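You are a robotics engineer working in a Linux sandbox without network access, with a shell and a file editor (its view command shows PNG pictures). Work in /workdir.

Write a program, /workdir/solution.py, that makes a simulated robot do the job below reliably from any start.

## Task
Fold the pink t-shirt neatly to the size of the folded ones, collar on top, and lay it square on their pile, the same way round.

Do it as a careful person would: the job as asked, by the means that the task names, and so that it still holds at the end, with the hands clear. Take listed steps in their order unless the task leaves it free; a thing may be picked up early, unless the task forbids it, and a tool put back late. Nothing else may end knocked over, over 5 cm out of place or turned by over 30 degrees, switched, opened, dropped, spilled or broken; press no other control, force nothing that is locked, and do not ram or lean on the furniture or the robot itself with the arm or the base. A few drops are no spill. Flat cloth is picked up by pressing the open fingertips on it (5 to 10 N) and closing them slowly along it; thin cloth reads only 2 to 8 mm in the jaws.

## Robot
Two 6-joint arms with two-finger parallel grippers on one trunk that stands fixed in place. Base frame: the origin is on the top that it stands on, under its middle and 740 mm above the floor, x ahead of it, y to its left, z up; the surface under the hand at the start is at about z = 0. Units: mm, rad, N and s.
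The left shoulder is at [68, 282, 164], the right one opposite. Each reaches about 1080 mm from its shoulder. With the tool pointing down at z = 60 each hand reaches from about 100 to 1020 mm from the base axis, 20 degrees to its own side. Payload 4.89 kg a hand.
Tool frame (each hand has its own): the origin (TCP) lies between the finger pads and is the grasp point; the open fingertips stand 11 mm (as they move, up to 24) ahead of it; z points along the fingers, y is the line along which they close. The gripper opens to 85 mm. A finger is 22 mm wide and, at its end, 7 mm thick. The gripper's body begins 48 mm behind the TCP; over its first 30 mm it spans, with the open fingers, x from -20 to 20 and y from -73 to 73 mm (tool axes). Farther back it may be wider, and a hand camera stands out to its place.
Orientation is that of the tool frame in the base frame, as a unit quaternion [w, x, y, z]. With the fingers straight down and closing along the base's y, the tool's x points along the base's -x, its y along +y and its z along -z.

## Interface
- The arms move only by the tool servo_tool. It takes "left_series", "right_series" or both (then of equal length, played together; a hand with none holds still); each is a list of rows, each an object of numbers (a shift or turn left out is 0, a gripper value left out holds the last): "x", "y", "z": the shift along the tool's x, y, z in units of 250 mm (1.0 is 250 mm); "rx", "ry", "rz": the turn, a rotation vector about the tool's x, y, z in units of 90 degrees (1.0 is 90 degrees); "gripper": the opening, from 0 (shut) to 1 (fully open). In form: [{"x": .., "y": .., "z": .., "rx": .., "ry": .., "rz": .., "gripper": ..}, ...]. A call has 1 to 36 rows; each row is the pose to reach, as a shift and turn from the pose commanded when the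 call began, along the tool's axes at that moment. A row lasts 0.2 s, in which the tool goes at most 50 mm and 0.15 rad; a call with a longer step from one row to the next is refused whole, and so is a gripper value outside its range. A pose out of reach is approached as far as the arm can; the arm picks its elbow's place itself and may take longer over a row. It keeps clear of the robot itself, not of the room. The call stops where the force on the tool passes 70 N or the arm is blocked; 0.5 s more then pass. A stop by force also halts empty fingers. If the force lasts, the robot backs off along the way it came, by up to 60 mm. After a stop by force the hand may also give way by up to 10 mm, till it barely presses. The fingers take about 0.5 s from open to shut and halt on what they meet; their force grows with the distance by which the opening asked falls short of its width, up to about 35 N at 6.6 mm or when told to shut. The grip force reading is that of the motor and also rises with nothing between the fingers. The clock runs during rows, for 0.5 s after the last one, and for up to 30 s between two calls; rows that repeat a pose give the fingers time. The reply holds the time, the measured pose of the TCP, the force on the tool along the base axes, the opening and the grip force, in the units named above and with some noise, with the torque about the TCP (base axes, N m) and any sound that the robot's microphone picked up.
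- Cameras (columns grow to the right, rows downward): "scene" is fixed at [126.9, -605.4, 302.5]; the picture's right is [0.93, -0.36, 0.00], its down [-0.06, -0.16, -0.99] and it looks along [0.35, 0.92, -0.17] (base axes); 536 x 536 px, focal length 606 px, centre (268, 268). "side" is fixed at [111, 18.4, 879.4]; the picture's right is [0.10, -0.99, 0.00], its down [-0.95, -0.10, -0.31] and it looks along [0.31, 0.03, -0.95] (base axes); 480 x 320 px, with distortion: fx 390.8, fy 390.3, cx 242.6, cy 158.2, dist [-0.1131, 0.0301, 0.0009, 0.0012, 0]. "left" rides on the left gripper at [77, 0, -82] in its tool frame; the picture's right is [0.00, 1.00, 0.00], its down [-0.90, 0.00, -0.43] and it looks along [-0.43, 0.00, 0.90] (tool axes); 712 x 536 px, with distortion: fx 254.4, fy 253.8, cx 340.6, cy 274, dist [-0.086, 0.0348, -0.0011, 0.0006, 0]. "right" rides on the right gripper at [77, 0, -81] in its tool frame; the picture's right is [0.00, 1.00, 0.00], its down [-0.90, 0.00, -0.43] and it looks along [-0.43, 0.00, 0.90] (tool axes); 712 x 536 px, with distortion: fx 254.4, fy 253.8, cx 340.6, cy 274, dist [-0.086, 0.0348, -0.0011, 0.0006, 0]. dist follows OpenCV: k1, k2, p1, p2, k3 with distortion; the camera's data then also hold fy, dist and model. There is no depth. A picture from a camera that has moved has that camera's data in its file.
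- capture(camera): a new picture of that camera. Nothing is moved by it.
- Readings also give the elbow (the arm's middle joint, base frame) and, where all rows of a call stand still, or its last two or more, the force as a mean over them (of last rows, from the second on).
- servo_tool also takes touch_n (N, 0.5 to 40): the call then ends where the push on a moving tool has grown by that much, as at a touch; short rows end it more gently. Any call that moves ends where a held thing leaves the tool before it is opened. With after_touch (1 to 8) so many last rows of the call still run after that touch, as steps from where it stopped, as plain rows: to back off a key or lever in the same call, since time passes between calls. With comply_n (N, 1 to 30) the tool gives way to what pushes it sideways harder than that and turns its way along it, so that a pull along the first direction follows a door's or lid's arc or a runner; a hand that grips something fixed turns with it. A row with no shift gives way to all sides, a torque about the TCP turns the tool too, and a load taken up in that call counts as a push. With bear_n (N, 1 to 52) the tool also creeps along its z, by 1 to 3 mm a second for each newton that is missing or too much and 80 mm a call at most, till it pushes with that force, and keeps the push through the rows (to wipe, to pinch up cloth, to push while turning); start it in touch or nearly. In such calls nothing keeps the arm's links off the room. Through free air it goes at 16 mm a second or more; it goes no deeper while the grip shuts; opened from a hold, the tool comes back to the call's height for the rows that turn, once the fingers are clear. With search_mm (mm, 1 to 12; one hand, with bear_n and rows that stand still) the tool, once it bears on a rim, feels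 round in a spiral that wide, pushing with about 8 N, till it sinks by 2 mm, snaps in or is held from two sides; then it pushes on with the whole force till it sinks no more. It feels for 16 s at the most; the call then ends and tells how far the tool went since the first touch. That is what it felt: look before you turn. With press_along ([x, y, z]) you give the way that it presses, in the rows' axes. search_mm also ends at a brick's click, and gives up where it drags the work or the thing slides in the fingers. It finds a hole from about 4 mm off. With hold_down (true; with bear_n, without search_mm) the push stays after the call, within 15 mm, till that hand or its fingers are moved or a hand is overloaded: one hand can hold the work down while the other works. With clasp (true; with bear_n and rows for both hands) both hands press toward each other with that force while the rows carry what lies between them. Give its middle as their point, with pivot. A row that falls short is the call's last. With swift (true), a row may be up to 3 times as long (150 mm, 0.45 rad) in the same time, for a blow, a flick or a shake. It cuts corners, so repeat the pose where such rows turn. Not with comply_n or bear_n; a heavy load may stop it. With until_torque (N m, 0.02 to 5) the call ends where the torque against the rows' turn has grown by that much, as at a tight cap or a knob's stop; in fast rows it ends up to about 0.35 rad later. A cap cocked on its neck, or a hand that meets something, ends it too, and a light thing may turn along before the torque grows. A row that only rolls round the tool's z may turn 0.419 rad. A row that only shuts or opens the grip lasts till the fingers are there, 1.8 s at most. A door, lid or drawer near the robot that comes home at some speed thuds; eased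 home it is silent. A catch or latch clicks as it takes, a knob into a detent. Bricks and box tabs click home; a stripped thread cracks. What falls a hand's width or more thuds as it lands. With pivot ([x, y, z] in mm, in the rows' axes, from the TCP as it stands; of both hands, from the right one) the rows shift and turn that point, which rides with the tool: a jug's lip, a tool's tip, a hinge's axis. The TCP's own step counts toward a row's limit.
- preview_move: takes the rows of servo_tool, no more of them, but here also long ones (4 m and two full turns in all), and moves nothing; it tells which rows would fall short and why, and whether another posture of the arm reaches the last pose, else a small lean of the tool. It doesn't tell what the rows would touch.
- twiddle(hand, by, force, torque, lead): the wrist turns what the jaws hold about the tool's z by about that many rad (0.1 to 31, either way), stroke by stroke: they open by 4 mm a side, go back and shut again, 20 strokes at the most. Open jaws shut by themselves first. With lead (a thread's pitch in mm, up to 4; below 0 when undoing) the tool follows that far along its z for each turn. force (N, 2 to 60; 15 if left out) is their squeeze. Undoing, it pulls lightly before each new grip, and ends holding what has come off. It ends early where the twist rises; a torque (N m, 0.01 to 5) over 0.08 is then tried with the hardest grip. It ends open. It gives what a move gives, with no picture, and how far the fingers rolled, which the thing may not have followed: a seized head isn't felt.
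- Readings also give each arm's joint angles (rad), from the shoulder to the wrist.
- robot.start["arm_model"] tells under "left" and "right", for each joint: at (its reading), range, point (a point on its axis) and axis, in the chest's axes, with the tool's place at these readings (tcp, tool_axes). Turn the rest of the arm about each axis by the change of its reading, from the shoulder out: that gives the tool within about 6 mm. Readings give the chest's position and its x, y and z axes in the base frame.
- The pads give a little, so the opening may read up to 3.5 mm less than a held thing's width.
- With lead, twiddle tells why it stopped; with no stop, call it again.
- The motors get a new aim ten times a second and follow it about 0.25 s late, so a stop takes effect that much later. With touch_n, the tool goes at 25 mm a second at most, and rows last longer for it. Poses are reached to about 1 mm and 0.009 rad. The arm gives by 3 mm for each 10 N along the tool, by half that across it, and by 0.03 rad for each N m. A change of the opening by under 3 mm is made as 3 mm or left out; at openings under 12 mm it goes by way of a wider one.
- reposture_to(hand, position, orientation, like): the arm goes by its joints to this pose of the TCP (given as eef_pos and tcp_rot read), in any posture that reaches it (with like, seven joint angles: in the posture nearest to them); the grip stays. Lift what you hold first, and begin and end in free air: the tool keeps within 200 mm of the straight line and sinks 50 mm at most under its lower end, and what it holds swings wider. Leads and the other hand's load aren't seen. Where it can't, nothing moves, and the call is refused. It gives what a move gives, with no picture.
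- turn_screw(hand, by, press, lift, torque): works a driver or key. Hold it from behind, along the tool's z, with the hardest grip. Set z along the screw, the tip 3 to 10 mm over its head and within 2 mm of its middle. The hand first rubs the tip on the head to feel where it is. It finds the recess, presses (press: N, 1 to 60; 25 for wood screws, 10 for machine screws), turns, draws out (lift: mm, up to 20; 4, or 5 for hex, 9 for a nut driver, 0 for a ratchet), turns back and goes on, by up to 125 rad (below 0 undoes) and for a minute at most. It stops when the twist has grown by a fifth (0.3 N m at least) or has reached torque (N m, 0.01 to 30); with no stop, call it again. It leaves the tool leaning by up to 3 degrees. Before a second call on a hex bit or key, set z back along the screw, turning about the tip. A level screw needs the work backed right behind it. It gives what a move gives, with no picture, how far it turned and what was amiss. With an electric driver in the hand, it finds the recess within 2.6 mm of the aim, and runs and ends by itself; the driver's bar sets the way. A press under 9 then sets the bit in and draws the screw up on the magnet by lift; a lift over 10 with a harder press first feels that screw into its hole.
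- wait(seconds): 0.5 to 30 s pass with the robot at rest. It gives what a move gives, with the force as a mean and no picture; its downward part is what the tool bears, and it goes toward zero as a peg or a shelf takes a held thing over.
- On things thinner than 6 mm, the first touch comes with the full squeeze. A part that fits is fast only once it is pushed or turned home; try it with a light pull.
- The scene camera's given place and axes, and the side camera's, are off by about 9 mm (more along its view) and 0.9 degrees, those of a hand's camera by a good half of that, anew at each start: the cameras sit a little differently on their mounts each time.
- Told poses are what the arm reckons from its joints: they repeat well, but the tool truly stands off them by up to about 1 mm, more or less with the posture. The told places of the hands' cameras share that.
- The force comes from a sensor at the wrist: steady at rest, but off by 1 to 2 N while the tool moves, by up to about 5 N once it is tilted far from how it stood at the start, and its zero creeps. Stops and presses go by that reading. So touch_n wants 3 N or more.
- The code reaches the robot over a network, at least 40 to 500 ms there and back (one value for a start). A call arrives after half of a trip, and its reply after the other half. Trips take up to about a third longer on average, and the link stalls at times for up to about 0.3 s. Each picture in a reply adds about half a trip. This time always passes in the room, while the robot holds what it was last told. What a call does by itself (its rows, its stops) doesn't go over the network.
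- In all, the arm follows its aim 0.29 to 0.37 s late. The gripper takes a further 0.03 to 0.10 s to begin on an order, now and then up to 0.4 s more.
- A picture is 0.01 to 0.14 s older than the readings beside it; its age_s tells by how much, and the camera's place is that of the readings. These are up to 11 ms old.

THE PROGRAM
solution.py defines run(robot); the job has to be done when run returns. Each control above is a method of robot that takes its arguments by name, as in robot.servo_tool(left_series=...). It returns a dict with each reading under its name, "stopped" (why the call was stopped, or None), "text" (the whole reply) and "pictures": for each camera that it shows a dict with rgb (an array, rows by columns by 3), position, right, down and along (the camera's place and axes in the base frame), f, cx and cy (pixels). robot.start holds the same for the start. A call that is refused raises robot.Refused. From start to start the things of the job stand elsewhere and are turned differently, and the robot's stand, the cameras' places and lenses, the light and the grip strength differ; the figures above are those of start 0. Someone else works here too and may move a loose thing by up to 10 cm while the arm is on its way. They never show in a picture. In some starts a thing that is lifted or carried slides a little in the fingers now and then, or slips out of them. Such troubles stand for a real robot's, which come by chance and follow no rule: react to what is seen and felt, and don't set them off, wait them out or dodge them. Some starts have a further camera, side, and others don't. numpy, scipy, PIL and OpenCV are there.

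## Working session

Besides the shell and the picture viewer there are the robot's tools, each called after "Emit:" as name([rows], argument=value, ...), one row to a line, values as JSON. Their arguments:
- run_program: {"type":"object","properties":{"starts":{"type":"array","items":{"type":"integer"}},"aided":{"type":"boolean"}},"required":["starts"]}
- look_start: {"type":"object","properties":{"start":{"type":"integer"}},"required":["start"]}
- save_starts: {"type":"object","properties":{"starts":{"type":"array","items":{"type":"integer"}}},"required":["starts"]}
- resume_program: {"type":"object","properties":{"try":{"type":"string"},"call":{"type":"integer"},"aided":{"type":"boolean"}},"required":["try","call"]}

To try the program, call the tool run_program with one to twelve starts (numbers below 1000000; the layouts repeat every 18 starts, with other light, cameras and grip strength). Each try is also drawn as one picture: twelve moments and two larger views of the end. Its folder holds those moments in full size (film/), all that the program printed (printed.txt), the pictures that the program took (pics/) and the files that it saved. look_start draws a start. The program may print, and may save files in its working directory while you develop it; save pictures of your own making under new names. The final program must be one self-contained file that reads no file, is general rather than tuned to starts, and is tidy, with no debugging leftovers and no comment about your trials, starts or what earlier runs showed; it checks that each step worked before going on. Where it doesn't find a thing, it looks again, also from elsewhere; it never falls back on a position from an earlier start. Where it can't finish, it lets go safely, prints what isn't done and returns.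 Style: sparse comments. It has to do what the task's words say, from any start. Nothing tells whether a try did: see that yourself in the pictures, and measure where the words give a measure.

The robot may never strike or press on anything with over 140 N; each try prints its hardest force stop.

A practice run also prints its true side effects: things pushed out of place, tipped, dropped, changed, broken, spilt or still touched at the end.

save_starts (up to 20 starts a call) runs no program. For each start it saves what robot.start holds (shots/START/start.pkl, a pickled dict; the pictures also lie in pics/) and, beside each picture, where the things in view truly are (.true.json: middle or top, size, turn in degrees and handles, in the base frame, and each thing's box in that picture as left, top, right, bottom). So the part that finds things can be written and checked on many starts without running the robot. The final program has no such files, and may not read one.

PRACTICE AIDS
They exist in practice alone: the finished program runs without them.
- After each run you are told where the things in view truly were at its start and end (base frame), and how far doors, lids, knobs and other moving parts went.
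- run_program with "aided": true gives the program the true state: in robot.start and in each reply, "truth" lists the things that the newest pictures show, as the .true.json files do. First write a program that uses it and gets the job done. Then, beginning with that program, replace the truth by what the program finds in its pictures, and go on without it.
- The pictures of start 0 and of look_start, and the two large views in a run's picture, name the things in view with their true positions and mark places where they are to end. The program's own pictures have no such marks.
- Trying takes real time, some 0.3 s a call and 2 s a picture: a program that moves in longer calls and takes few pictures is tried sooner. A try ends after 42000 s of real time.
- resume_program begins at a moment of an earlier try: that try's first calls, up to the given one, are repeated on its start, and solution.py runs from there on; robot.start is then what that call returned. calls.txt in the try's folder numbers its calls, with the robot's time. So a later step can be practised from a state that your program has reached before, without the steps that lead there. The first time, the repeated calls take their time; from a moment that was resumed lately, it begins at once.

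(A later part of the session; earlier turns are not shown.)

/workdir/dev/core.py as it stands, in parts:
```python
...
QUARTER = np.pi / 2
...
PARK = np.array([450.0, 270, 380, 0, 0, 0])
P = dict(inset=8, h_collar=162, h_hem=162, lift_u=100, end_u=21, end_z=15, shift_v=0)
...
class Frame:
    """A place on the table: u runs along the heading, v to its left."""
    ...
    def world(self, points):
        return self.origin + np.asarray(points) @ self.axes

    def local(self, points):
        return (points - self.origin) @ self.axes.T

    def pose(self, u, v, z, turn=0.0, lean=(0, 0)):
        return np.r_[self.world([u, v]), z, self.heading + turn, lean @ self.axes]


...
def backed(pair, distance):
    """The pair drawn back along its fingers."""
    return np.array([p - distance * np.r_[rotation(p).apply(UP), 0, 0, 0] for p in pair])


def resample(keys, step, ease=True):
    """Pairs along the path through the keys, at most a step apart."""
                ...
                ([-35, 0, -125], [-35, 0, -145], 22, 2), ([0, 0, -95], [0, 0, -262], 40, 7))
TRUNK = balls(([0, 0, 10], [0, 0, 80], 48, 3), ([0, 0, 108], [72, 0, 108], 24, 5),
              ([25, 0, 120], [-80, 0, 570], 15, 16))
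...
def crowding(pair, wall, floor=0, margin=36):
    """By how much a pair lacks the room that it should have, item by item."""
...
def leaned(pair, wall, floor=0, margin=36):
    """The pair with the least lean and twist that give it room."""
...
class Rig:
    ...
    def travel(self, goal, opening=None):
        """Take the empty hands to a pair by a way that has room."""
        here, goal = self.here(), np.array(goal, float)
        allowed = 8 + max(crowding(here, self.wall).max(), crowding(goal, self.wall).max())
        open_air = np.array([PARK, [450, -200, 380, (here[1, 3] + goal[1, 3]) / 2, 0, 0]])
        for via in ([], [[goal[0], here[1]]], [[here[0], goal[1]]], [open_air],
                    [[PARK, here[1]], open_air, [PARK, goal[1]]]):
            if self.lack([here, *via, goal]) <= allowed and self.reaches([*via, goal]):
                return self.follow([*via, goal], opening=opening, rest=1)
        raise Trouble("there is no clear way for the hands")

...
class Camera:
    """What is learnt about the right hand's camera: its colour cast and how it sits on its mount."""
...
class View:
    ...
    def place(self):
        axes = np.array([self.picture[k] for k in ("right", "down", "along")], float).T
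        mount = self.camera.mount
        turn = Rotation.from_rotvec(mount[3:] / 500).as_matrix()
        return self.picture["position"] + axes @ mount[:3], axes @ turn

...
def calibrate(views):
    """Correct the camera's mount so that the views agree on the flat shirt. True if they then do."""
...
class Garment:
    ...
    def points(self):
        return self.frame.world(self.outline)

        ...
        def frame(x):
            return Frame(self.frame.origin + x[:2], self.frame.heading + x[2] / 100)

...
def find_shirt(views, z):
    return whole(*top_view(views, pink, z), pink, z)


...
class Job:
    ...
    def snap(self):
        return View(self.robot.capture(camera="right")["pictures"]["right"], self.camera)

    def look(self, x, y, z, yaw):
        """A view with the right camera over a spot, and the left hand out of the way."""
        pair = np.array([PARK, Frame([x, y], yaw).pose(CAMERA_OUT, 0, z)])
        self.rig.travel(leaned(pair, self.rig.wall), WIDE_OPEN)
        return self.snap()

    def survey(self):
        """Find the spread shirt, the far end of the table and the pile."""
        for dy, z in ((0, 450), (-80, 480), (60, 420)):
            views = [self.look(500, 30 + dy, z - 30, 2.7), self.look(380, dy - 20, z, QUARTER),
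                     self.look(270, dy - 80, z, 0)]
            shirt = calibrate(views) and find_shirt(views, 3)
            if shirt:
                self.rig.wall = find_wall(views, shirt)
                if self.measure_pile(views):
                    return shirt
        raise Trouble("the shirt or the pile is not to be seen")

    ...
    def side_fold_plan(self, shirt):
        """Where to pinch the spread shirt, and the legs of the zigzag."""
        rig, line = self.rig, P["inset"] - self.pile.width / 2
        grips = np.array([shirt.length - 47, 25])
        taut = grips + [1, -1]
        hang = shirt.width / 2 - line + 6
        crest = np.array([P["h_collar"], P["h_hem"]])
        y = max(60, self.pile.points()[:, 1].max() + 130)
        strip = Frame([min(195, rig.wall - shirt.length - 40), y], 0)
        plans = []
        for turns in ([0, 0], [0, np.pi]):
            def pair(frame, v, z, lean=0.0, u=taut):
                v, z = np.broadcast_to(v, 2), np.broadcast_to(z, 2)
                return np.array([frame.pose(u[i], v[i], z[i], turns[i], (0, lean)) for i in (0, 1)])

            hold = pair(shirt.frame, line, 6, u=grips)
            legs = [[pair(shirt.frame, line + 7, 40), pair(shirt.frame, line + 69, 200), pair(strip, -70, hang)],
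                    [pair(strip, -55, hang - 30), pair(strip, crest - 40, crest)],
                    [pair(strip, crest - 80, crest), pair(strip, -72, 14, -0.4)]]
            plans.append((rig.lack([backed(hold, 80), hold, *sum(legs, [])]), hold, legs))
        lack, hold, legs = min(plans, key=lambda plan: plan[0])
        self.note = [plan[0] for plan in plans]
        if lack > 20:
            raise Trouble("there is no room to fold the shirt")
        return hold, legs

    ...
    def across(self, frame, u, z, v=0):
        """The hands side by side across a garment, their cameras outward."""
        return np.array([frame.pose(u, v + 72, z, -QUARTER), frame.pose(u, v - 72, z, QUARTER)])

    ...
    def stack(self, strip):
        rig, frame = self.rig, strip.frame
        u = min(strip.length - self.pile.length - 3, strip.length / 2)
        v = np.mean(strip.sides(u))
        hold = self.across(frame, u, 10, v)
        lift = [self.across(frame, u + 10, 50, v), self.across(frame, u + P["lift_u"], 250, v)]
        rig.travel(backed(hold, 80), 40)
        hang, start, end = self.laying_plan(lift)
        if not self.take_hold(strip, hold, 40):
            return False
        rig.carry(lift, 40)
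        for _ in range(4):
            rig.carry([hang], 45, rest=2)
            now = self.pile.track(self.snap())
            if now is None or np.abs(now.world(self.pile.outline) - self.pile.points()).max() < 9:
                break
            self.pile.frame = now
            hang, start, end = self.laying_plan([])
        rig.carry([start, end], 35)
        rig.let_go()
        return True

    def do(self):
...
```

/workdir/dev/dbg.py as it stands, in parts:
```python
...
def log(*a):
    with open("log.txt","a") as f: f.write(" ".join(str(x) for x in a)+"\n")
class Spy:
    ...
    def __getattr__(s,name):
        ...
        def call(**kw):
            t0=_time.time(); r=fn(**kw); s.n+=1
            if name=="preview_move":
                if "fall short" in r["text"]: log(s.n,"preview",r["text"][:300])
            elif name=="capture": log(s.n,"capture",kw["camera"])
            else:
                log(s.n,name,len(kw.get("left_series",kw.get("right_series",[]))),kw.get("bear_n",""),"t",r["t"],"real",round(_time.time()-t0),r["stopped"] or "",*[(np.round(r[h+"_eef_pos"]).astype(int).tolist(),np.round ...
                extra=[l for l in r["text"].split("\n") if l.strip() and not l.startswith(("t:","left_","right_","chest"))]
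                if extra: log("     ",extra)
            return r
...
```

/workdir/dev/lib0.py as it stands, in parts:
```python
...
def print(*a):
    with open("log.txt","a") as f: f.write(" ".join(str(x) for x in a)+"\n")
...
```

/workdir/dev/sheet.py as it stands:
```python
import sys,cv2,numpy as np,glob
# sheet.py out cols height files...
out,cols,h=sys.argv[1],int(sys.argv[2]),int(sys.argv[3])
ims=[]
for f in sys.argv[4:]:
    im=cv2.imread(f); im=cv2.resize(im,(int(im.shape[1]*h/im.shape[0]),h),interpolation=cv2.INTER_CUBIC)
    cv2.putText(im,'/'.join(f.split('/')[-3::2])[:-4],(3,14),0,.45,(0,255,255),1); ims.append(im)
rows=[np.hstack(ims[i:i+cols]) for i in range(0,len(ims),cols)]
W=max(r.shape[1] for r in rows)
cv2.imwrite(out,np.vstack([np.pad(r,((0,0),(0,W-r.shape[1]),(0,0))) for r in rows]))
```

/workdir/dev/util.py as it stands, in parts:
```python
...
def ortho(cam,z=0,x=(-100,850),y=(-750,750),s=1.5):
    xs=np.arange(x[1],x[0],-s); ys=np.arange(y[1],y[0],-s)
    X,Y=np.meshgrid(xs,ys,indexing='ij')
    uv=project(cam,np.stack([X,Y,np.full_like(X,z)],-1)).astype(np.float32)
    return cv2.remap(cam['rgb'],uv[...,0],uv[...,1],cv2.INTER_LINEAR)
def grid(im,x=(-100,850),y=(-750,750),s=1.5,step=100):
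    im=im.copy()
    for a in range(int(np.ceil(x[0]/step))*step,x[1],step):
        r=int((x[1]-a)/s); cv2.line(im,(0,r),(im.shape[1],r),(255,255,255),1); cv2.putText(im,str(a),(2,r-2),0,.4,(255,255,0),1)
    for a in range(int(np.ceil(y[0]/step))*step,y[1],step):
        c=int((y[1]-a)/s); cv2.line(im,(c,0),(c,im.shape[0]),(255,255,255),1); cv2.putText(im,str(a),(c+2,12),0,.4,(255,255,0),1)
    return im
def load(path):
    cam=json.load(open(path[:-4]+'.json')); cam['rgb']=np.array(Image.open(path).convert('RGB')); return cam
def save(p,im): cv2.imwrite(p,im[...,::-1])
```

```bash
cd /workdir; for s in 9 11 13 15 3 4; do echo == $s; grep -E '^#|preview|reach|    ' runs/007_start$s/log.txt | cut -c1-230; done; cat runs/007_start11/log.txt | grep servo | cut -c1-170
```

```text
== 9
      ["left joints allow a turn about the tool's z of: [2.967, -2.967]", "right joints allow a turn about the tool's z of: [5.061, -1.047]"]
      ["left joints allow a turn about the tool's z of: [2.967, -2.967]", "right joints allow a turn about the tool's z of: [3.84, -2.094]"]
      ["left joints allow a turn about the tool's z of: [2.967, -2.967]", "right joints allow a turn about the tool's z of: [2.443, -3.491]"]
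# calibrate (True, [2.4, -7.0, -11.7, -6.3, 2.3, -1.2]) 0.2s
# find_shirt ({'o': [76.0, 0.1], 'mid': [271.4, 32.1], 'deg': 9.3, 'L': 395.9, 'W': 471.5, 'z': 3.0}, [(20, -149.0, 150.0), (100, -150.0, 149.0), (170, -149.0, 149.0), (250, -212.0, 215.0), (340, -181.0, 183.0)]) 0.3s
# find_wall 632.5 0.2s
      ["left joints allow a turn about the tool's z of: [2.967, -2.967]", "right joints allow a turn about the tool's z of: [3.142, -2.793]"]
      ["left joints allow a turn about the tool's z of: [2.967, -2.967]", "right joints allow a turn about the tool's z of: [4.887, -1.222]"]
# find_pile {'o': [279.7, -352.0], 'mid': [362.7, -399.7], 'deg': -29.9, 'L': 191.5, 'W': 175.6, 'z': 27.0} 0.2s
# side_fold_plan [17.0, 17.0] 0.0s
      ["left joints allow a turn about the tool's z of: [3.84, -2.269]", "right joints allow a turn about the tool's z of: [2.094, -3.84]"]
sidefold reach True
      ["left joints allow a turn about the tool's z of: [3.84, -2.094]", "right joints allow a turn about the tool's z of: [2.094, -3.84]"]
# track ([-2.1, 0.6], 0.2) 0.0s
      ["left joints allow a turn about the tool's z of: [3.84, -2.269]", "right joints allow a turn about the tool's z of: [2.094, -3.84]"]
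      ["left joints allow a turn about the tool's z of: [1.745, -4.189]", "right joints allow a turn about the tool's z of: [4.014, -1.92]"]
24 preview right hand would fall short: row 22, 23 (row 22: the arm would meet the robot's body; short by 6.0 mm and 0.0 rad; no clear posture reaches the last pose from here; it does with the tool turned by [-0.244, -0.07, 0.0] r
# laying_plan (42, 0, [[-2.1, -0.16, 0.25], [1.04, -0.01, -0.01]], [[-2.1, -0.01, -0.01], [1.05, 0.02, 0.01]]) 6.5s
      ["left joints allow a turn about the tool's z of: [1.745, -4.189]", "right joints allow a turn about the tool's z of: [4.712, -1.222]"]
# track ([-0.5, -0.3], 0.0) 0.0s
      ["left joints allow a turn about the tool's z of: [1.92, -4.014]", "right joints allow a turn about the tool's z of: [1.047, -1.222]"]
      ["left joints allow a turn about the tool's z of: [1.92, -4.014]", "right joints allow a turn about the tool's z of: [4.712, -1.222]"]
      ["left joints allow a turn about the tool's z of: [2.967, -2.967]", "right joints allow a turn about the tool's z of: [4.712, -1.222]"]
== 11
      ["left joints allow a turn about the tool's z of: [2.967, -2.967]", "right joints allow a turn about the tool's z of: [5.061, -1.047]"]
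      ["left joints allow a turn about the tool's z of: [2.967, -2.967]", "right joints allow a turn about the tool's z of: [3.84, -2.094]"]
      ["left joints allow a turn about the tool's z of: [2.967, -2.967]", "right joints allow a turn about the tool's z of: [2.443, -3.491]"]
# calibrate (True, [-0.1, -6.2, 0.8, -2.4, -3.4, 1.8]) 0.2s
# find_shirt ({'o': [244.9, 22.7], 'mid': [442.9, 14.0], 'deg': -2.5, 'L': 396.3, 'W': 473.1, 'z': 3.0}, [(20, -150.0, 150.0), (100, -150.0, 150.0), (170, -150.0, 150.0), (250, -213.0, 214.0), (340, -182.0, 183.0)]) 0.2s
# find_wall 736.0 0.2s
      ["left joints allow a turn about the tool's z of: [2.967, -2.967]", "right joints allow a turn about the tool's z of: [3.142, -2.793]"]
      ["left joints allow a turn about the tool's z of: [2.967, -2.967]", "right joints allow a turn about the tool's z of: [4.887, -1.222]"]
# find_pile {'o': [201.8, -448.0], 'mid': [281.6, -393.0], 'deg': 34.6, 'L': 193.9, 'W': 177.9, 'z': 24.0} 0.2s
# side_fold_plan [0.0, 0.0] 0.0s
      ["left joints allow a turn about the tool's z of: [3.491, -2.443]", "right joints allow a turn about the tool's z of: [2.269, -3.84]"]
sidefold reach True
      ["left joints allow a turn about the tool's z of: [3.491, -2.443]", "right joints allow a turn about the tool's z of: [2.269, -3.84]"]
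# track ([-4.1, 0.7], 0.1) 0.0s
      ["left joints allow a turn about the tool's z of: [3.491, -2.443]", "right joints allow a turn about the tool's z of: [2.269, -3.84]"]
      ["left joints allow a turn about the tool's z of: [1.745, -4.189]", "right joints allow a turn about the tool's z of: [4.014, -1.92]"]
# laying_plan (36, 6, [[-0.95, 0.05, 0.07], [2.19, -0.01, 0.02]], [[-1.1, 0.48, 0.64], [2.15, 0.38, 0.64]]) 3.7s
      ["left joints allow a turn about the tool's z of: [2.967, -2.967]", "right joints allow a turn about the tool's z of: [5.411, -0.524]"]
# track ([-1.2, 0.9], -0.4) 0.0s
      ["left joints allow a turn about the tool's z of: [0.175, -0.175]", "right joints allow a turn about the tool's z of: [5.236, -0.698]"]
      ["left joints allow a turn about the tool's z of: [2.967, -2.967]", "right joints allow a turn about the tool's z of: [5.061, -1.047]"]
      ["left joints allow a turn about the tool's z of: [2.967, -2.967]", "right joints allow a turn about the tool's z of: [4.712, -1.222]"]
== 13
      ["left joints allow a turn about the tool's z of: [2.967, -2.967]", "right joints allow a turn about the tool's z of: [5.061, -1.047]"]
      ["left joints allow a turn about the tool's z of: [2.967, -2.967]", "right joints allow a turn about the tool's z of: [3.84, -2.094]"]
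      ["left joints allow a turn about the tool's z of: [2.967, -2.967]", "right joints allow a turn about the tool's z of: [2.443, -3.491]"]
# calibrate (True, [-0.4, 5.4, 1.3, -5.7, -6.4, 0.1]) 0.2s
# find_shirt ({'o': [118.5, 155.7], 'mid': [309.6, 99.9], 'deg': -16.3, 'L': 398.2, 'W': 474.5, 'z': 3.0}, [(20, -150.0, 150.0), (100, -150.0, 150.0), (170, -150.0, 150.0), (250, -214.0, 215.0), (340, -184.0, 185.0)]) 0.3s
# find_wall 634.0 0.2s
      ["left joints allow a turn about the tool's z of: [2.967, -2.967]", "right joints allow a turn about the tool's z of: [2.618, -3.316]"]
      ["left joints allow a turn about the tool's z of: [2.967, -2.967]", "right joints allow a turn about the tool's z of: [4.363, -1.571]"]
# find_pile {'o': [168.0, -207.1], 'mid': [257.4, -243.8], 'deg': -22.3, 'L': 193.2, 'W': 177.6, 'z': 28.0} 0.2s
# side_fold_plan [12.0, 12.0] 0.0s
      ["left joints allow a turn about the tool's z of: [3.316, -2.618]", "right joints allow a turn about the tool's z of: [1.571, -4.363]"]
sidefold reach True
      ["left joints allow a turn about the tool's z of: [3.316, -2.618]", "right joints allow a turn about the tool's z of: [1.571, -4.363]"]
# track ([1.1, -0.1], 0.3) 0.0s
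      ["left joints allow a turn about the tool's z of: [3.316, -2.618]", "right joints allow a turn about the tool's z of: [1.571, -4.363]"]
      ["left joints allow a turn about the tool's z of: [1.745, -4.189]", "right joints allow a turn about the tool's z of: [4.014, -1.92]"]
      ["left joints allow a turn about the tool's z of: [1.745, -4.189]", "right joints allow a turn about the tool's z of: [4.014, -1.92]"]
# laying_plan (36, 1, [[-1.96, 0.0, 0.0], [1.18, 0.0, 0.0]], [[-1.96, -0.01, 0.06], [1.2, 0.3, 0.11]]) 2.5s
      ["left joints allow a turn about the tool's z of: [1.92, -4.014]", "right joints allow a turn about the tool's z of: [4.363, -1.571]"]
# track ([0.9, 1.2], 0.0) 0.0s
      ["left joints allow a turn about the tool's z of: [2.094, -3.84]", "right joints allow a turn about the tool's z of: [0.524, -1.92]"]
      ["left joints allow a turn about the tool's z of: [2.094, -3.84]", "right joints allow a turn about the tool's z of: [4.014, -1.92]"]
      ["left joints allow a turn about the tool's z of: [2.967, -2.967]", "right joints allow a turn about the tool's z of: [4.189, -1.745]"]
== 15
      ["left joints allow a turn about the tool's z of: [2.967, -2.967]", "right joints allow a turn about the tool's z of: [5.061, -1.047]"]
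      ["left joints allow a turn about the tool's z of: [2.967, -2.967]", "right joints allow a turn about the tool's z of: [3.84, -2.094]"]
      ["left joints allow a turn about the tool's z of: [2.967, -2.967]", "right joints allow a turn about the tool's z of: [2.443, -3.491]"]
# calibrate (True, [-2.5, -1.9, 4.8, -2.9, 2.1, 0.5]) 0.2s
# find_shirt ({'o': [141.7, 36.0], 'mid': [339.2, 37.1], 'deg': 0.3, 'L': 395.0, 'W': 471.0, 'z': 3.0}, [(20, -149.0, 148.0), (100, -149.0, 149.0), (170, -149.0, 149.0), (250, -213.0, 213.0), (340, -182.0, 180.0)]) 0.2s
# find_wall 731.5 0.2s
      ["left joints allow a turn about the tool's z of: [2.967, -2.967]", "right joints allow a turn about the tool's z of: [3.142, -2.793]"]
      ["left joints allow a turn about the tool's z of: [2.967, -2.967]", "right joints allow a turn about the tool's z of: [4.887, -1.047]"]
# find_pile {'o': [214.0, -401.3], 'mid': [308.5, -401.3], 'deg': 0.0, 'L': 189.0, 'W': 174.0, 'z': 30.0} 0.2s
# side_fold_plan [19.0, 0.0] 0.0s
      ["left joints allow a turn about the tool's z of: [3.665, -2.443]", "right joints allow a turn about the tool's z of: [5.236, -0.698]"]
sidefold reach True
      ["left joints allow a turn about the tool's z of: [3.665, -2.443]", "right joints allow a turn about the tool's z of: [5.236, -0.698]"]
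# track ([-2.1, -0.4], -0.1) 0.0s
      ["left joints allow a turn about the tool's z of: [3.665, -2.443]", "right joints allow a turn about the tool's z of: [5.236, -0.873]"]
      ["left joints allow a turn about the tool's z of: [1.745, -4.189]", "right joints allow a turn about the tool's z of: [4.014, -1.92]"]
# laying_plan (36, 4, [[-1.57, -0.01, 0.01], [1.57, 0.01, 0.01]], [[-1.56, 0.38, 0.32], [1.57, 0.32, 0.37]]) 4.1s
      ["left joints allow a turn about the tool's z of: [2.443, -3.665]", "right joints allow a turn about the tool's z of: [5.061, -0.873]"]
# track ([0.2, -0.6], -0.0) 0.0s
      ["left joints allow a turn about the tool's z of: [2.443, -1.222]", "right joints allow a turn about the tool's z of: [4.887, -1.047]"]
      ["left joints allow a turn about the tool's z of: [2.443, -3.665]", "right joints allow a turn about the tool's z of: [4.712, -1.222]"]
      ["left joints allow a turn about the tool's z of: [2.967, -2.967]", "right joints allow a turn about the tool's z of: [4.712, -1.222]"]
== 3
      ["left joints allow a turn about the tool's z of: [2.967, -2.967]", "right joints allow a turn about the tool's z of: [5.061, -1.047]"]
      ["left joints allow a turn about the tool's z of: [2.967, -2.967]", "right joints allow a turn about the tool's z of: [3.84, -2.094]"]
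      ["left joints allow a turn about the tool's z of: [2.967, -2.967]", "right joints allow a turn about the tool's z of: [2.443, -3.491]"]
# calibrate (True, [0.7, -7.1, -5.5, -5.8, -1.0, -3.1]) 0.2s
# find_shirt ({'o': [269.7, -41.3], 'mid': [459.3, 17.7], 'deg': 17.3, 'L': 397.2, 'W': 471.6, 'z': 3.0}, [(20, -150.0, 149.0), (100, -150.0, 150.0), (170, -150.0, 150.0), (250, -213.0, 215.0), (340, -183.0, 182.0)]) 0.3s
# find_wall 734.5 0.2s
      ["left joints allow a turn about the tool's z of: [2.967, -2.967]", "right joints allow a turn about the tool's z of: [2.967, -2.967]"]
      ["left joints allow a turn about the tool's z of: [2.967, -2.967]", "right joints allow a turn about the tool's z of: [4.712, -1.222]"]
# find_pile {'o': [329.9, -328.1], 'mid': [423.3, -358.5], 'deg': -18.0, 'L': 196.5, 'W': 180.7, 'z': 21.0} 0.2s
# side_fold_plan [0.0, 3.0] 0.0s
      ["left joints allow a turn about the tool's z of: [3.84, -2.269]", "right joints allow a turn about the tool's z of: [2.793, -3.142]"]
sidefold reach True
      ["left joints allow a turn about the tool's z of: [3.84, -2.269]", "right joints allow a turn about the tool's z of: [2.793, -3.142]"]
# track ([-5.1, 0.2], 0.2) 0.0s
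      ["left joints allow a turn about the tool's z of: [3.84, -2.269]", "right joints allow a turn about the tool's z of: [2.793, -3.142]"]
      ["left joints allow a turn about the tool's z of: [1.745, -4.189]", "right joints allow a turn about the tool's z of: [4.014, -1.92]"]
# laying_plan (36, 0, [[-1.89, -0.12, 0.16], [1.26, -0.0, -0.0]], [[-1.88, 0.0, 0.0], [1.26, 0.0, 0.0]]) 2.2s
      ["left joints allow a turn about the tool's z of: [1.92, -4.014]", "right joints allow a turn about the tool's z of: [4.712, -1.396]"]
# track ([-2.1, 2.3], 0.4) 0.0s
      ["left joints allow a turn about the tool's z of: [2.094, -3.84]", "right joints allow a turn about the tool's z of: [4.712, -1.222]"]
      ["left joints allow a turn about the tool's z of: [2.094, -3.84]", "right joints allow a turn about the tool's z of: [4.712, -1.222]"]
      ["left joints allow a turn about the tool's z of: [2.967, -2.967]", "right joints allow a turn about the tool's z of: [4.538, -1.396]"]
== 4
      ["left joints allow a turn about the tool's z of: [2.967, -2.967]", "right joints allow a turn about the tool's z of: [5.061, -1.047]"]
      ["left joints allow a turn about the tool's z of: [2.967, -2.967]", "right joints allow a turn about the tool's z of: [3.84, -2.094]"]
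      ["left joints allow a turn about the tool's z of: [2.967, -2.967]", "right joints allow a turn about the tool's z of: [2.443, -3.491]"]
# calibrate (True, [-0.1, -9.7, -0.9, -7.4, 0.6, -4.2]) 0.2s
# find_shirt ({'o': [225.2, 70.5], 'mid': [420.4, 106.6], 'deg': 10.5, 'L': 397.0, 'W': 473.1, 'z': 3.0}, [(20, -151.0, 151.0), (100, -151.0, 150.0), (170, -150.0, 150.0), (250, -214.0, 214.0), (340, -181.0, 186.0)]) 0.4s
# find_wall 734.5 0.2s
      ["left joints allow a turn about the tool's z of: [2.967, -2.967]", "right joints allow a turn about the tool's z of: [2.618, -3.316]"]
      ["left joints allow a turn about the tool's z of: [2.967, -2.967]", "right joints allow a turn about the tool's z of: [4.189, -1.745]"]
# find_pile {'o': [120.4, -258.0], 'mid': [197.2, -201.0], 'deg': 36.6, 'L': 191.3, 'W': 175.3, 'z': 28.0} 0.2s
# side_fold_plan [0.0, 0.0] 0.0s
      ["left joints allow a turn about the tool's z of: [3.491, -2.443]", "right joints allow a turn about the tool's z of: [2.269, -3.665]"]
sidefold reach True
      ["left joints allow a turn about the tool's z of: [3.491, -2.443]", "right joints allow a turn about the tool's z of: [2.269, -3.665]"]
# track ([-3.9, 0.2], 0.2) 0.0s
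      ["left joints allow a turn about the tool's z of: [3.491, -2.443]", "right joints allow a turn about the tool's z of: [2.269, -3.665]"]
      ["left joints allow a turn about the tool's z of: [1.745, -4.189]", "right joints allow a turn about the tool's z of: [4.014, -1.92]"]
# laying_plan (36, 0, [[-0.93, 0.0, 0.0], [2.21, 0.0, 0.0]], [[-0.93, 0.05, 0.3], [2.22, -0.11, 0.26]]) 3.8s
      ["left joints allow a turn about the tool's z of: [2.967, -2.967]", "right joints allow a turn about the tool's z of: [4.887, -1.047]"]
# track ([0.6, 0.5], -0.1) 0.0s
      ["left joints allow a turn about the tool's z of: [3.316, -1.571]", "right joints allow a turn about the tool's z of: [1.047, -1.222]"]
      ["left joints allow a turn about the tool's z of: [3.316, -2.618]", "right joints allow a turn about the tool's z of: [4.712, -1.396]"]
    try: dev(Spy(robot))
         ~~~^^^^^^^^^^^^
    x,y=j.pile.points().mean(axis=0); j.look(max(x,370),y-20,300,QUARTER)
                                      ~~~~~~^^^^^^^^^^^^^^^^^^^^^^^^^^^^^
    self.rig.travel(leaned(pair, self.rig.wall), WIDE_OPEN)
    ~~~~~~~~~~~~~~~^^^^^^^^^^^^^^^^^^^^^^^^^^^^^^^^^^^^^^^^
    raise Trouble("there is no clear way for the hands")
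2 servo_tool 32  t 7.4 real 10  ([450, 270, 404], [1, -1, 0], 85.3, 0) ([430, 63, 444], [0, 0, 0], 85.3, 0)
5 servo_tool 14  t 11.6 real 5  ([450, 270, 404], [1, -1, 0], 85.3, 0) ([380, 57, 474], [0, 0, 0], 85.3, 0)
8 servo_tool 19  t 16.7 real 7  ([450, 270, 404], [0, -1, 0], 85.3, 0) ([347, -80, 474], [0, 0, 0], 85.3, 0)
11 servo_tool 13  t 21.6 real 6  ([450, 271, 404], [0, -1, 0], 85.3, 0) ([388, -322, 284], [0, 0, 0], 85.3, 0)
14 servo_tool 19  t 26.7 real 7  ([450, 270, 404], [0, 0, 0], 85.3, 0) ([380, -365, 284], [0, 1, 0], 85.3, 0)
17 servo_tool 20  t 32.2 real 7  ([590, -74, 110], [0, 0, 1], 36.0, 0) ([267, -59, 109], [0, 0, 0], 36.0, 0)
19 servo_tool 4  t 34.0 real 3  ([591, -73, 36], [1, -1, 1], 36.0, 0) ([266, -60, 36], [0, 0, 1], 36.0, 0)
21 servo_tool 3  t 35.8 real 3  ([590, -73, 110], [0, 0, 0], 36.0, 0) ([266, -59, 110], [0, 0, 0], 36.0, 0)
23 servo_tool 20  t 40.8 real 8  ([485, 132, 274], [0, -1, 1], 4.4, 0) ([485, -13, 274], [0, 0, 0], 4.1, 0)
25 servo_tool 17  t 46.6 real 6  ([329, -270, 267], [1, 0, 1], 4.4, 0) ([410, -391, 268], [0, 0, 0], 4.1, 0)
27 servo_tool 13  t 50.4 real 7  ([189, -363, 66], [1, 0, 3], 4.4, 0) ([268, -482, 67], [1, 2, 1], 4.1, 0)
28 servo_tool 8  t 53.0 real 9  ([228, -312, 128], [0, -1, 2], 20.4, 0) ([299, -429, 132], [1, 2, 1], 20.1, 0)
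30 servo_tool 27  t 59.7 real 10  ([451, 269, 406], [0, -1, 0], 85.3, 0) ([371, -338, 324], [-1, 0, 0], 84.7, 0)
```

```bash
cd /workdir/dev && sed -i 's/not l.startswith(("t:","left_","right_","chest"))/not l.startswith(("t:","left_","right_","chest","left joints","right joints"))/' dbg.py && cat > t7.py <<'E'
from core import *
names=["hands"]+[h+n for h in "LR" for n in("beyond","self","other","trunk","floor","wall","lwall")]
def why(keys,wall):
    ps=resample(keys,30,False); c=np.array([crowding(p,wall) for p in ps])
    return {n:(round(c[:,i].max()),np.round(ps[c[:,i].argmax()][:,:3]).astype(int).tolist()) for i,n in enumerate(names) if c[:,i].max()>1}
if __name__=="__main__":
  for o,a,wall in (([76,0],9.3,632),([118.5,155.7],-16.3,634)):
    f=Frame(o,np.radians(a)); S=Frame([195,60],0)
    for t in (0,np.pi):
        pr=lambda F,v,z,l=0:np.array([F.pose(350,v,z,0,(0,l)),F.pose(24,v,z,t,(0,l))])
        print(o,t,why([pr(f,-80,86),pr(f,-80,6),pr(f,-11,200),pr(S,-70,325),pr(S,122,162),pr(S,-72,14,-.4)],wall))
  f=Frame([120.4,-258],np.radians(36.6))
  end=np.array([f.pose(21,72,53,-QUARTER),f.pose(21,-72,53,QUARTER)]); end[:,4:]=[[.05,.3],[-.11,.26]]
  here=backed(end,90); goal=np.array([PARK,Frame([370,-221],QUARTER).pose(77,0,300)])
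  print(why([here,goal],734)); print(why([here,[goal[0],here[1]],goal],734))
E
python t7.py; grep preview ../runs/007_start4/log.txt | cut -c1-300; cd ..; python dev/sheet.py view/a.png 4 300 runs/007_start11/pics/0{03,06,09,12,15,20,26,31}_right.png runs/007_start11/film/{08,09,10}*.png
```

```text
[76, 0] 0 {'Rtrunk': (21, [[432, -10, 42], [111, -62, 42]])}
[76, 0] 3.141592653589793 {'Rtrunk': (21, [[432, -10, 42], [111, -62, 42]])}
[118.5, 155.7] 0 {'Rtrunk': (15, [[432, -19, 27], [119, 72, 27]])}
[118.5, 155.7] 3.141592653589793 {'Rtrunk': (15, [[432, -19, 27], [119, 72, 27]])}
{'Llwall': (33, [[249, 24, 242], [256, -222, 208]])}
{'Llwall': (33, [[262, 39, 251], [170, -280, 139]])}[ WARN:0@0.006] global loadsave.cpp:275 findDecoder imread_('runs/007_start11/pics/003_right.png'): can't open/read file: check file path/integrity
Traceback (most recent call last):
  File "/workdir/dev/sheet.py", line 6, in <module>
    im=cv2.imread(f); im=cv2.resize(im,(int(im.shape[1]*h/im.shape[0]),h),interpolation=cv2.INTER_CUBIC)
                                            ^^^^^^^^
AttributeError: 'NoneType' object has no attribute 'shape'
```

View /workdir/view/a.png

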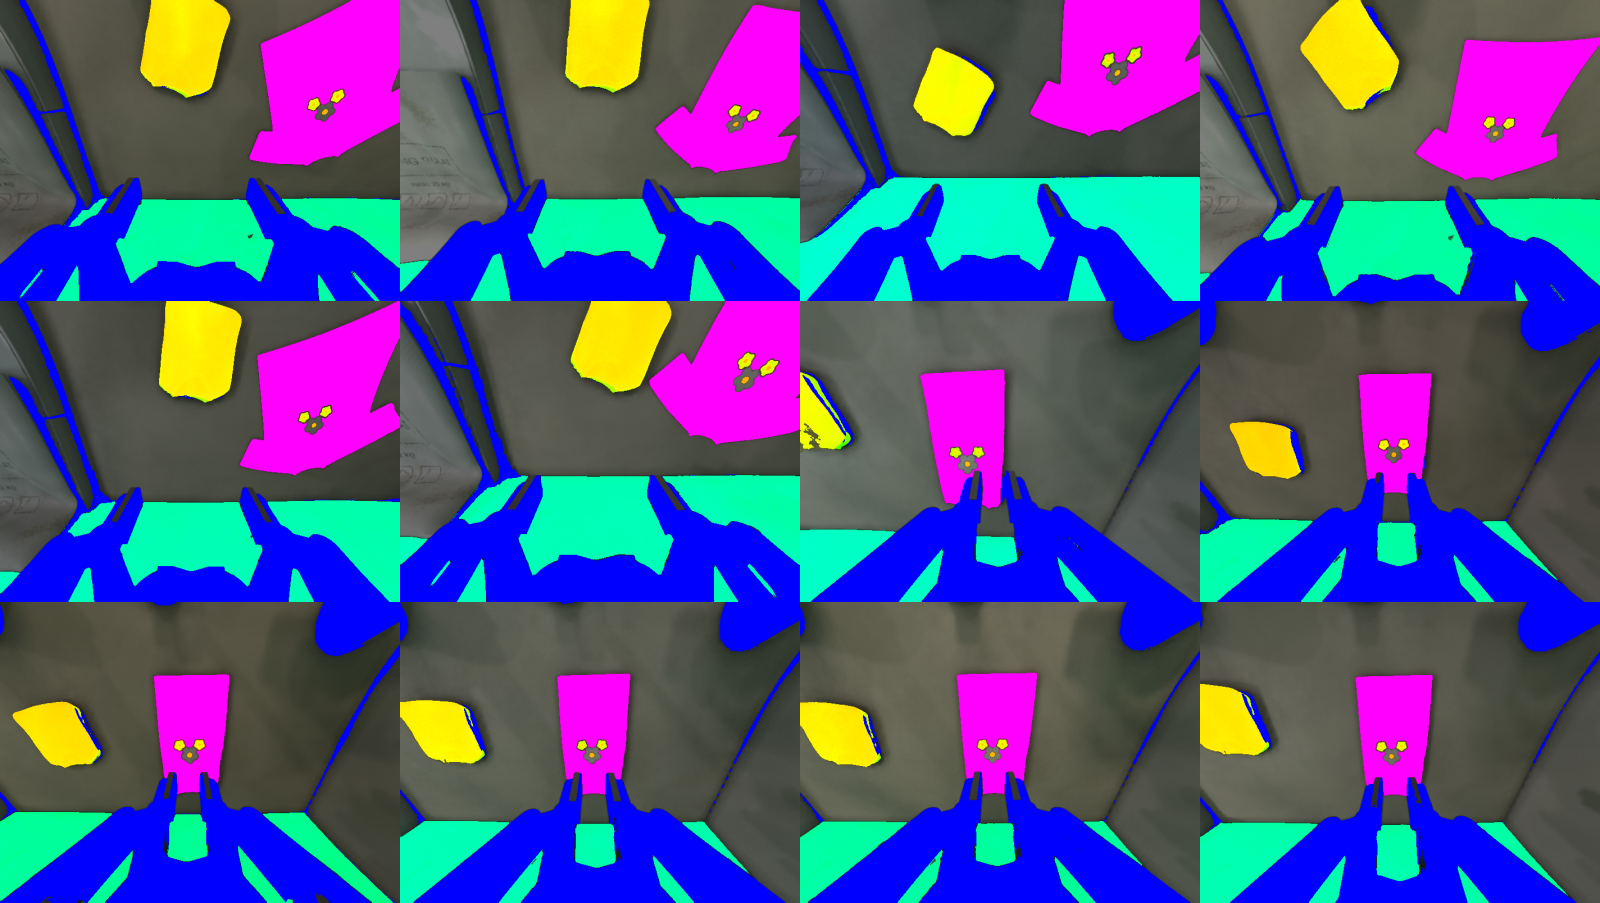

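```bash
cd /workdir; ls runs/007_start11/pics | grep png | tr '\n' ' '; python dev/sheet.py view/a.png 4 300 $(ls runs/007_start11/pics/*_right.png | tail -8) runs/007_start11/film/{08,09,10}*.png $(ls runs/007_start9/pics/*_right.png | tail -3 | head -1)
```

```text
000_left.png 000_right.png 000_scene.png 000_side.png 004_right.png 007_right.png 011_right.png 014_right.png 018_right.png 025_right.png 033_right.png 040_right.png 
```

View /workdir/view/a.png

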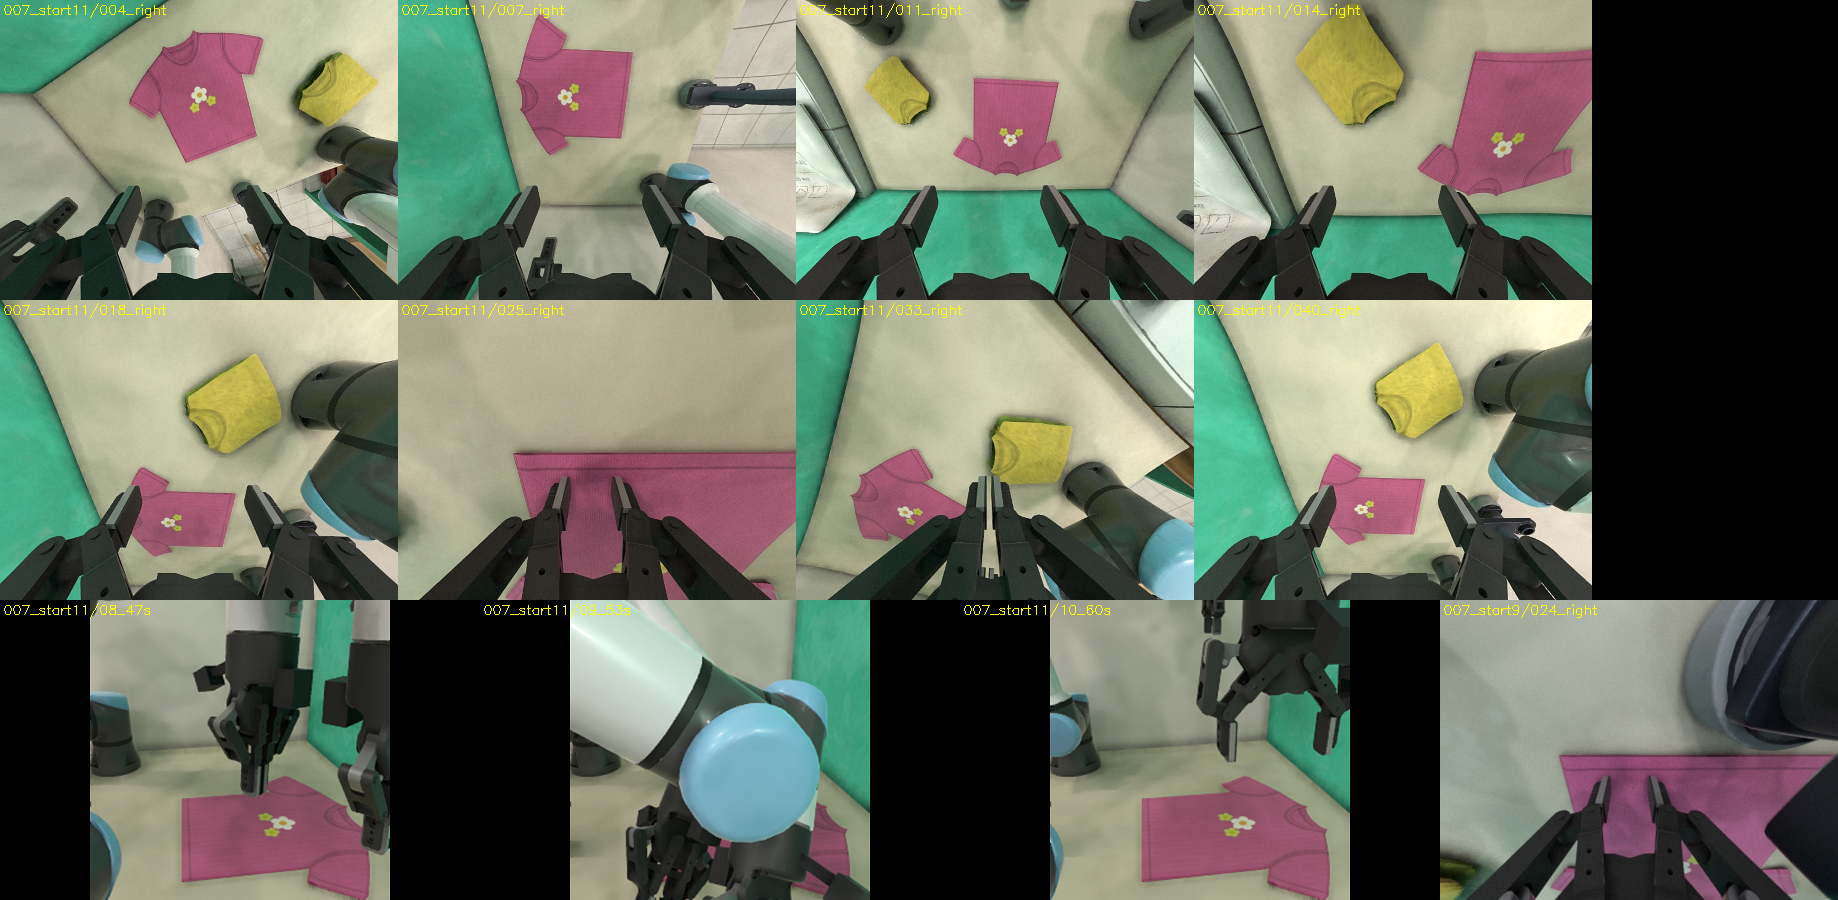

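```bash
cd /workdir/dev; cat > t8.py <<'E'
from util import *
import core, glob
fs=sorted(glob.glob('../runs/007_start9/pics/*_right.png'))
cam=core.Camera(); cam.mount=np.array([2.4,-7.0,-11.7,-6.3,2.3,-1.2]); ims=[]
for f in fs[1:4]+fs[6:7]:
    c=load(f); v=core.View(c,cam); p,ax=v.place(); c['position']=p; c['right'],c['down'],c['along']=ax.T
    for z in (80,100):
        im=ortho(c,z,(-20,140),(-80,80),.5); im=np.clip(im*2.2,0,255).astype(np.uint8)
        ims.append(grid(im,(-20,140),(-80,80),.5,20))
save('../view/a.png',np.vstack([np.hstack(ims[0::2]),np.hstack(ims[1::2])]))
E
python t8.py
```

```text
(no output)
```

View /workdir/view/a.png

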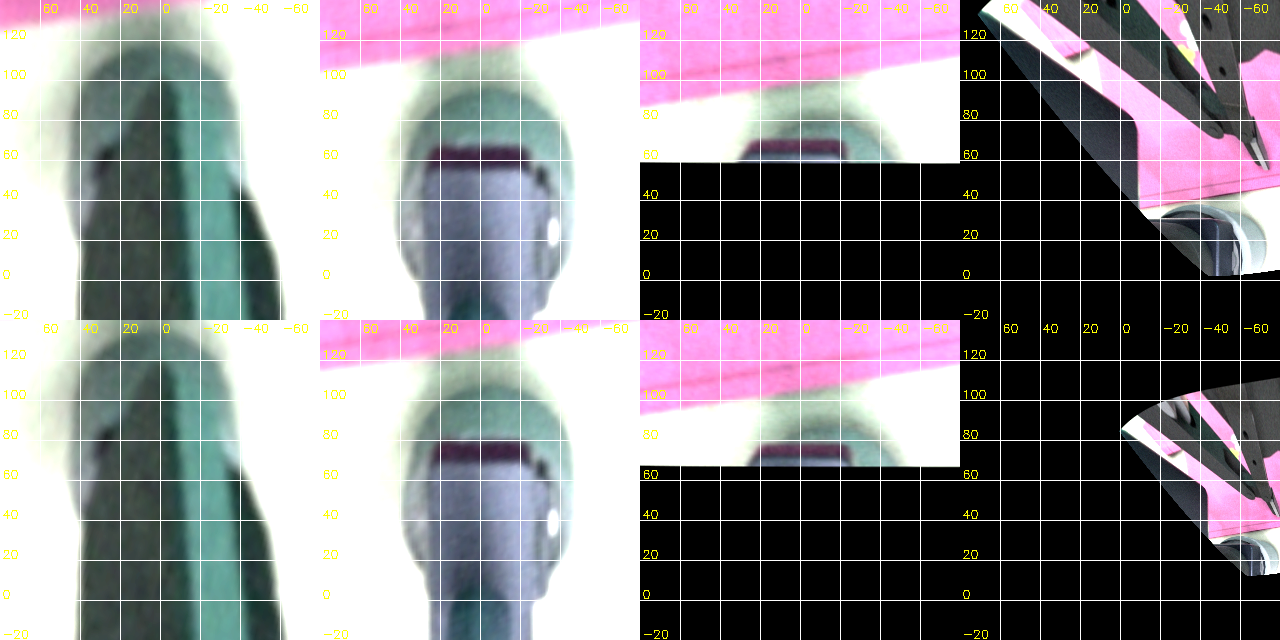

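```bash
cd /workdir/dev; python - <<'E'
s=open('core.py').read()
s=s.replace("([0, 0, 108], [72, 0, 108], 24, 5)","([0, 0, 100], [52, 0, 100], 28, 4)")
s=s.replace("""        for via in ([], [[goal[0], here[1]]], [[here[0], goal[1]]], [open_air],
                    [[PARK, here[1]], open_air, [PARK, goal[1]]]):""","""        outward = here + [150, 0, 100, 0, 0, 0]
        for via in ([], [[goal[0], here[1]]], [[here[0], goal[1]]], [outward], [open_air],
                    [outward, [PARK, outward[1]], open_air, [PARK, goal[1]]]):""")
s=s.replace("""                     self.look(270, dy - 80, z, 0)]
            shirt = calibrate(views) and find_shirt(views, 3)""","""                     self.look(270, dy - 80, z, 0)]
            shirt = calibrate([*views, self.look(280, dy, 150, 0)]) and find_shirt(views, 3)""")
s=s.replace("u = min(strip.length - self.pile.length - 3, strip.length / 2)","u = strip.length / 2 - 8")
s=s.replace("""        lack, hold, legs = min(plans, key=lambda plan: plan[0])""","""        lack, hold, legs = min(plans, key=lambda plan: plan[0] + crowding(plan[1], rig.wall).sum())""")
s=s.replace("""        lift = [self.across(frame, u + 10, 50, v), self.across(frame, u + P["lift_u"], 250, v)]""","""        ahead = min(P["lift_u"], rig.wall - 110 - frame.world([u, v])[0])
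        lift = [self.across(frame, u + ahead / 10, 50, v), self.across(frame, u + ahead, 250, v)]""")
open('core.py','w').write(s)
s=open('dbg.py').read()
s=s.replace("""            elif name=="capture": log(s.n,"capture",kw["camera"])""","""            elif name=="capture": log(s.n,"capture",kw["camera"]); s.truth=r.get("truth")""")
s+='''
LAYOUT={0:(548,-119),1:(614,-201),2:(563,-191),3:(520,-212),4:(474,2),5:(608,-152),6:(602,-248),7:(561,4),8:(548,-120),9:(523,-203),10:(542,-142),11:(545,-131),12:(682,-260),13:(560,-26),14:(628,-153),15:(605,-249),16:(552,-97),17:(535,-168)}
def layout(robot):
    p=np.array(robot.start["right_eef_pos"]); zs={0:264,8:258}
    return min(LAYOUT,key=lambda k:np.hypot(*(p[:2]-LAYOUT[k]))+abs(p[2]-zs.get(k,p[2])))
def tell(robot,frame,tag):
    for t in getattr(robot,"truth",None) or []:
        if t["name"].startswith("pink"):
            f=lambda c:np.round(frame.local(np.array(c)[...,:2])).astype(int).tolist()
            log("# truth",tag,"corners",f(t["corners"]),"own",f(t["own_corners"]),"neck",f(t["neck"]),"top",t["top_z"])
def extra_looks(j,robot):
    x,y=j.pile.points().mean(axis=0)
    tell(robot,j.pile.frame,"packet")
    j.rig.travel(leaned(np.array([PARK,[min(x+150,j.rig.wall-200),y+170,200,-2.0+2*np.pi*0 if 0 else 0.6,0,0]]),j.rig.wall),85); j.snap()
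    j.look(min(x+130,j.rig.wall-90),y-130,130,2.3); j.snap
'''
open('dbg.py','w').write(s)
E
cat > x2.py <<'E'
def dev(robot):
    k=layout(robot)
    V=dict(A=(8,162,162,100),B=(8,150,168,100),C=(8,150,150,100),D=(8,162,162,170),E=(14,155,155,100),F=(8,162,162,20))
    name={11:"A",9:"A",15:"B",3:"B",1:"C",5:"C",0:"D",17:"D",4:"E",13:"E",16:"F",7:"F"}[k]
    P.update(zip(("inset","h_collar","h_hem","lift_u"),V[name])); log("# variant",k,name,V[name])
    j=Job(robot); st=j.stack
    def stack(strip): tell(robot,strip.frame,"strip"); return st(strip)
    j.stack=stack
    j.do(); extra_looks(j,robot)
E
cat core.py dbg.py x2.py > ../solution.py; cd ..; python -c "import solution"
```

```text
(no output)
```

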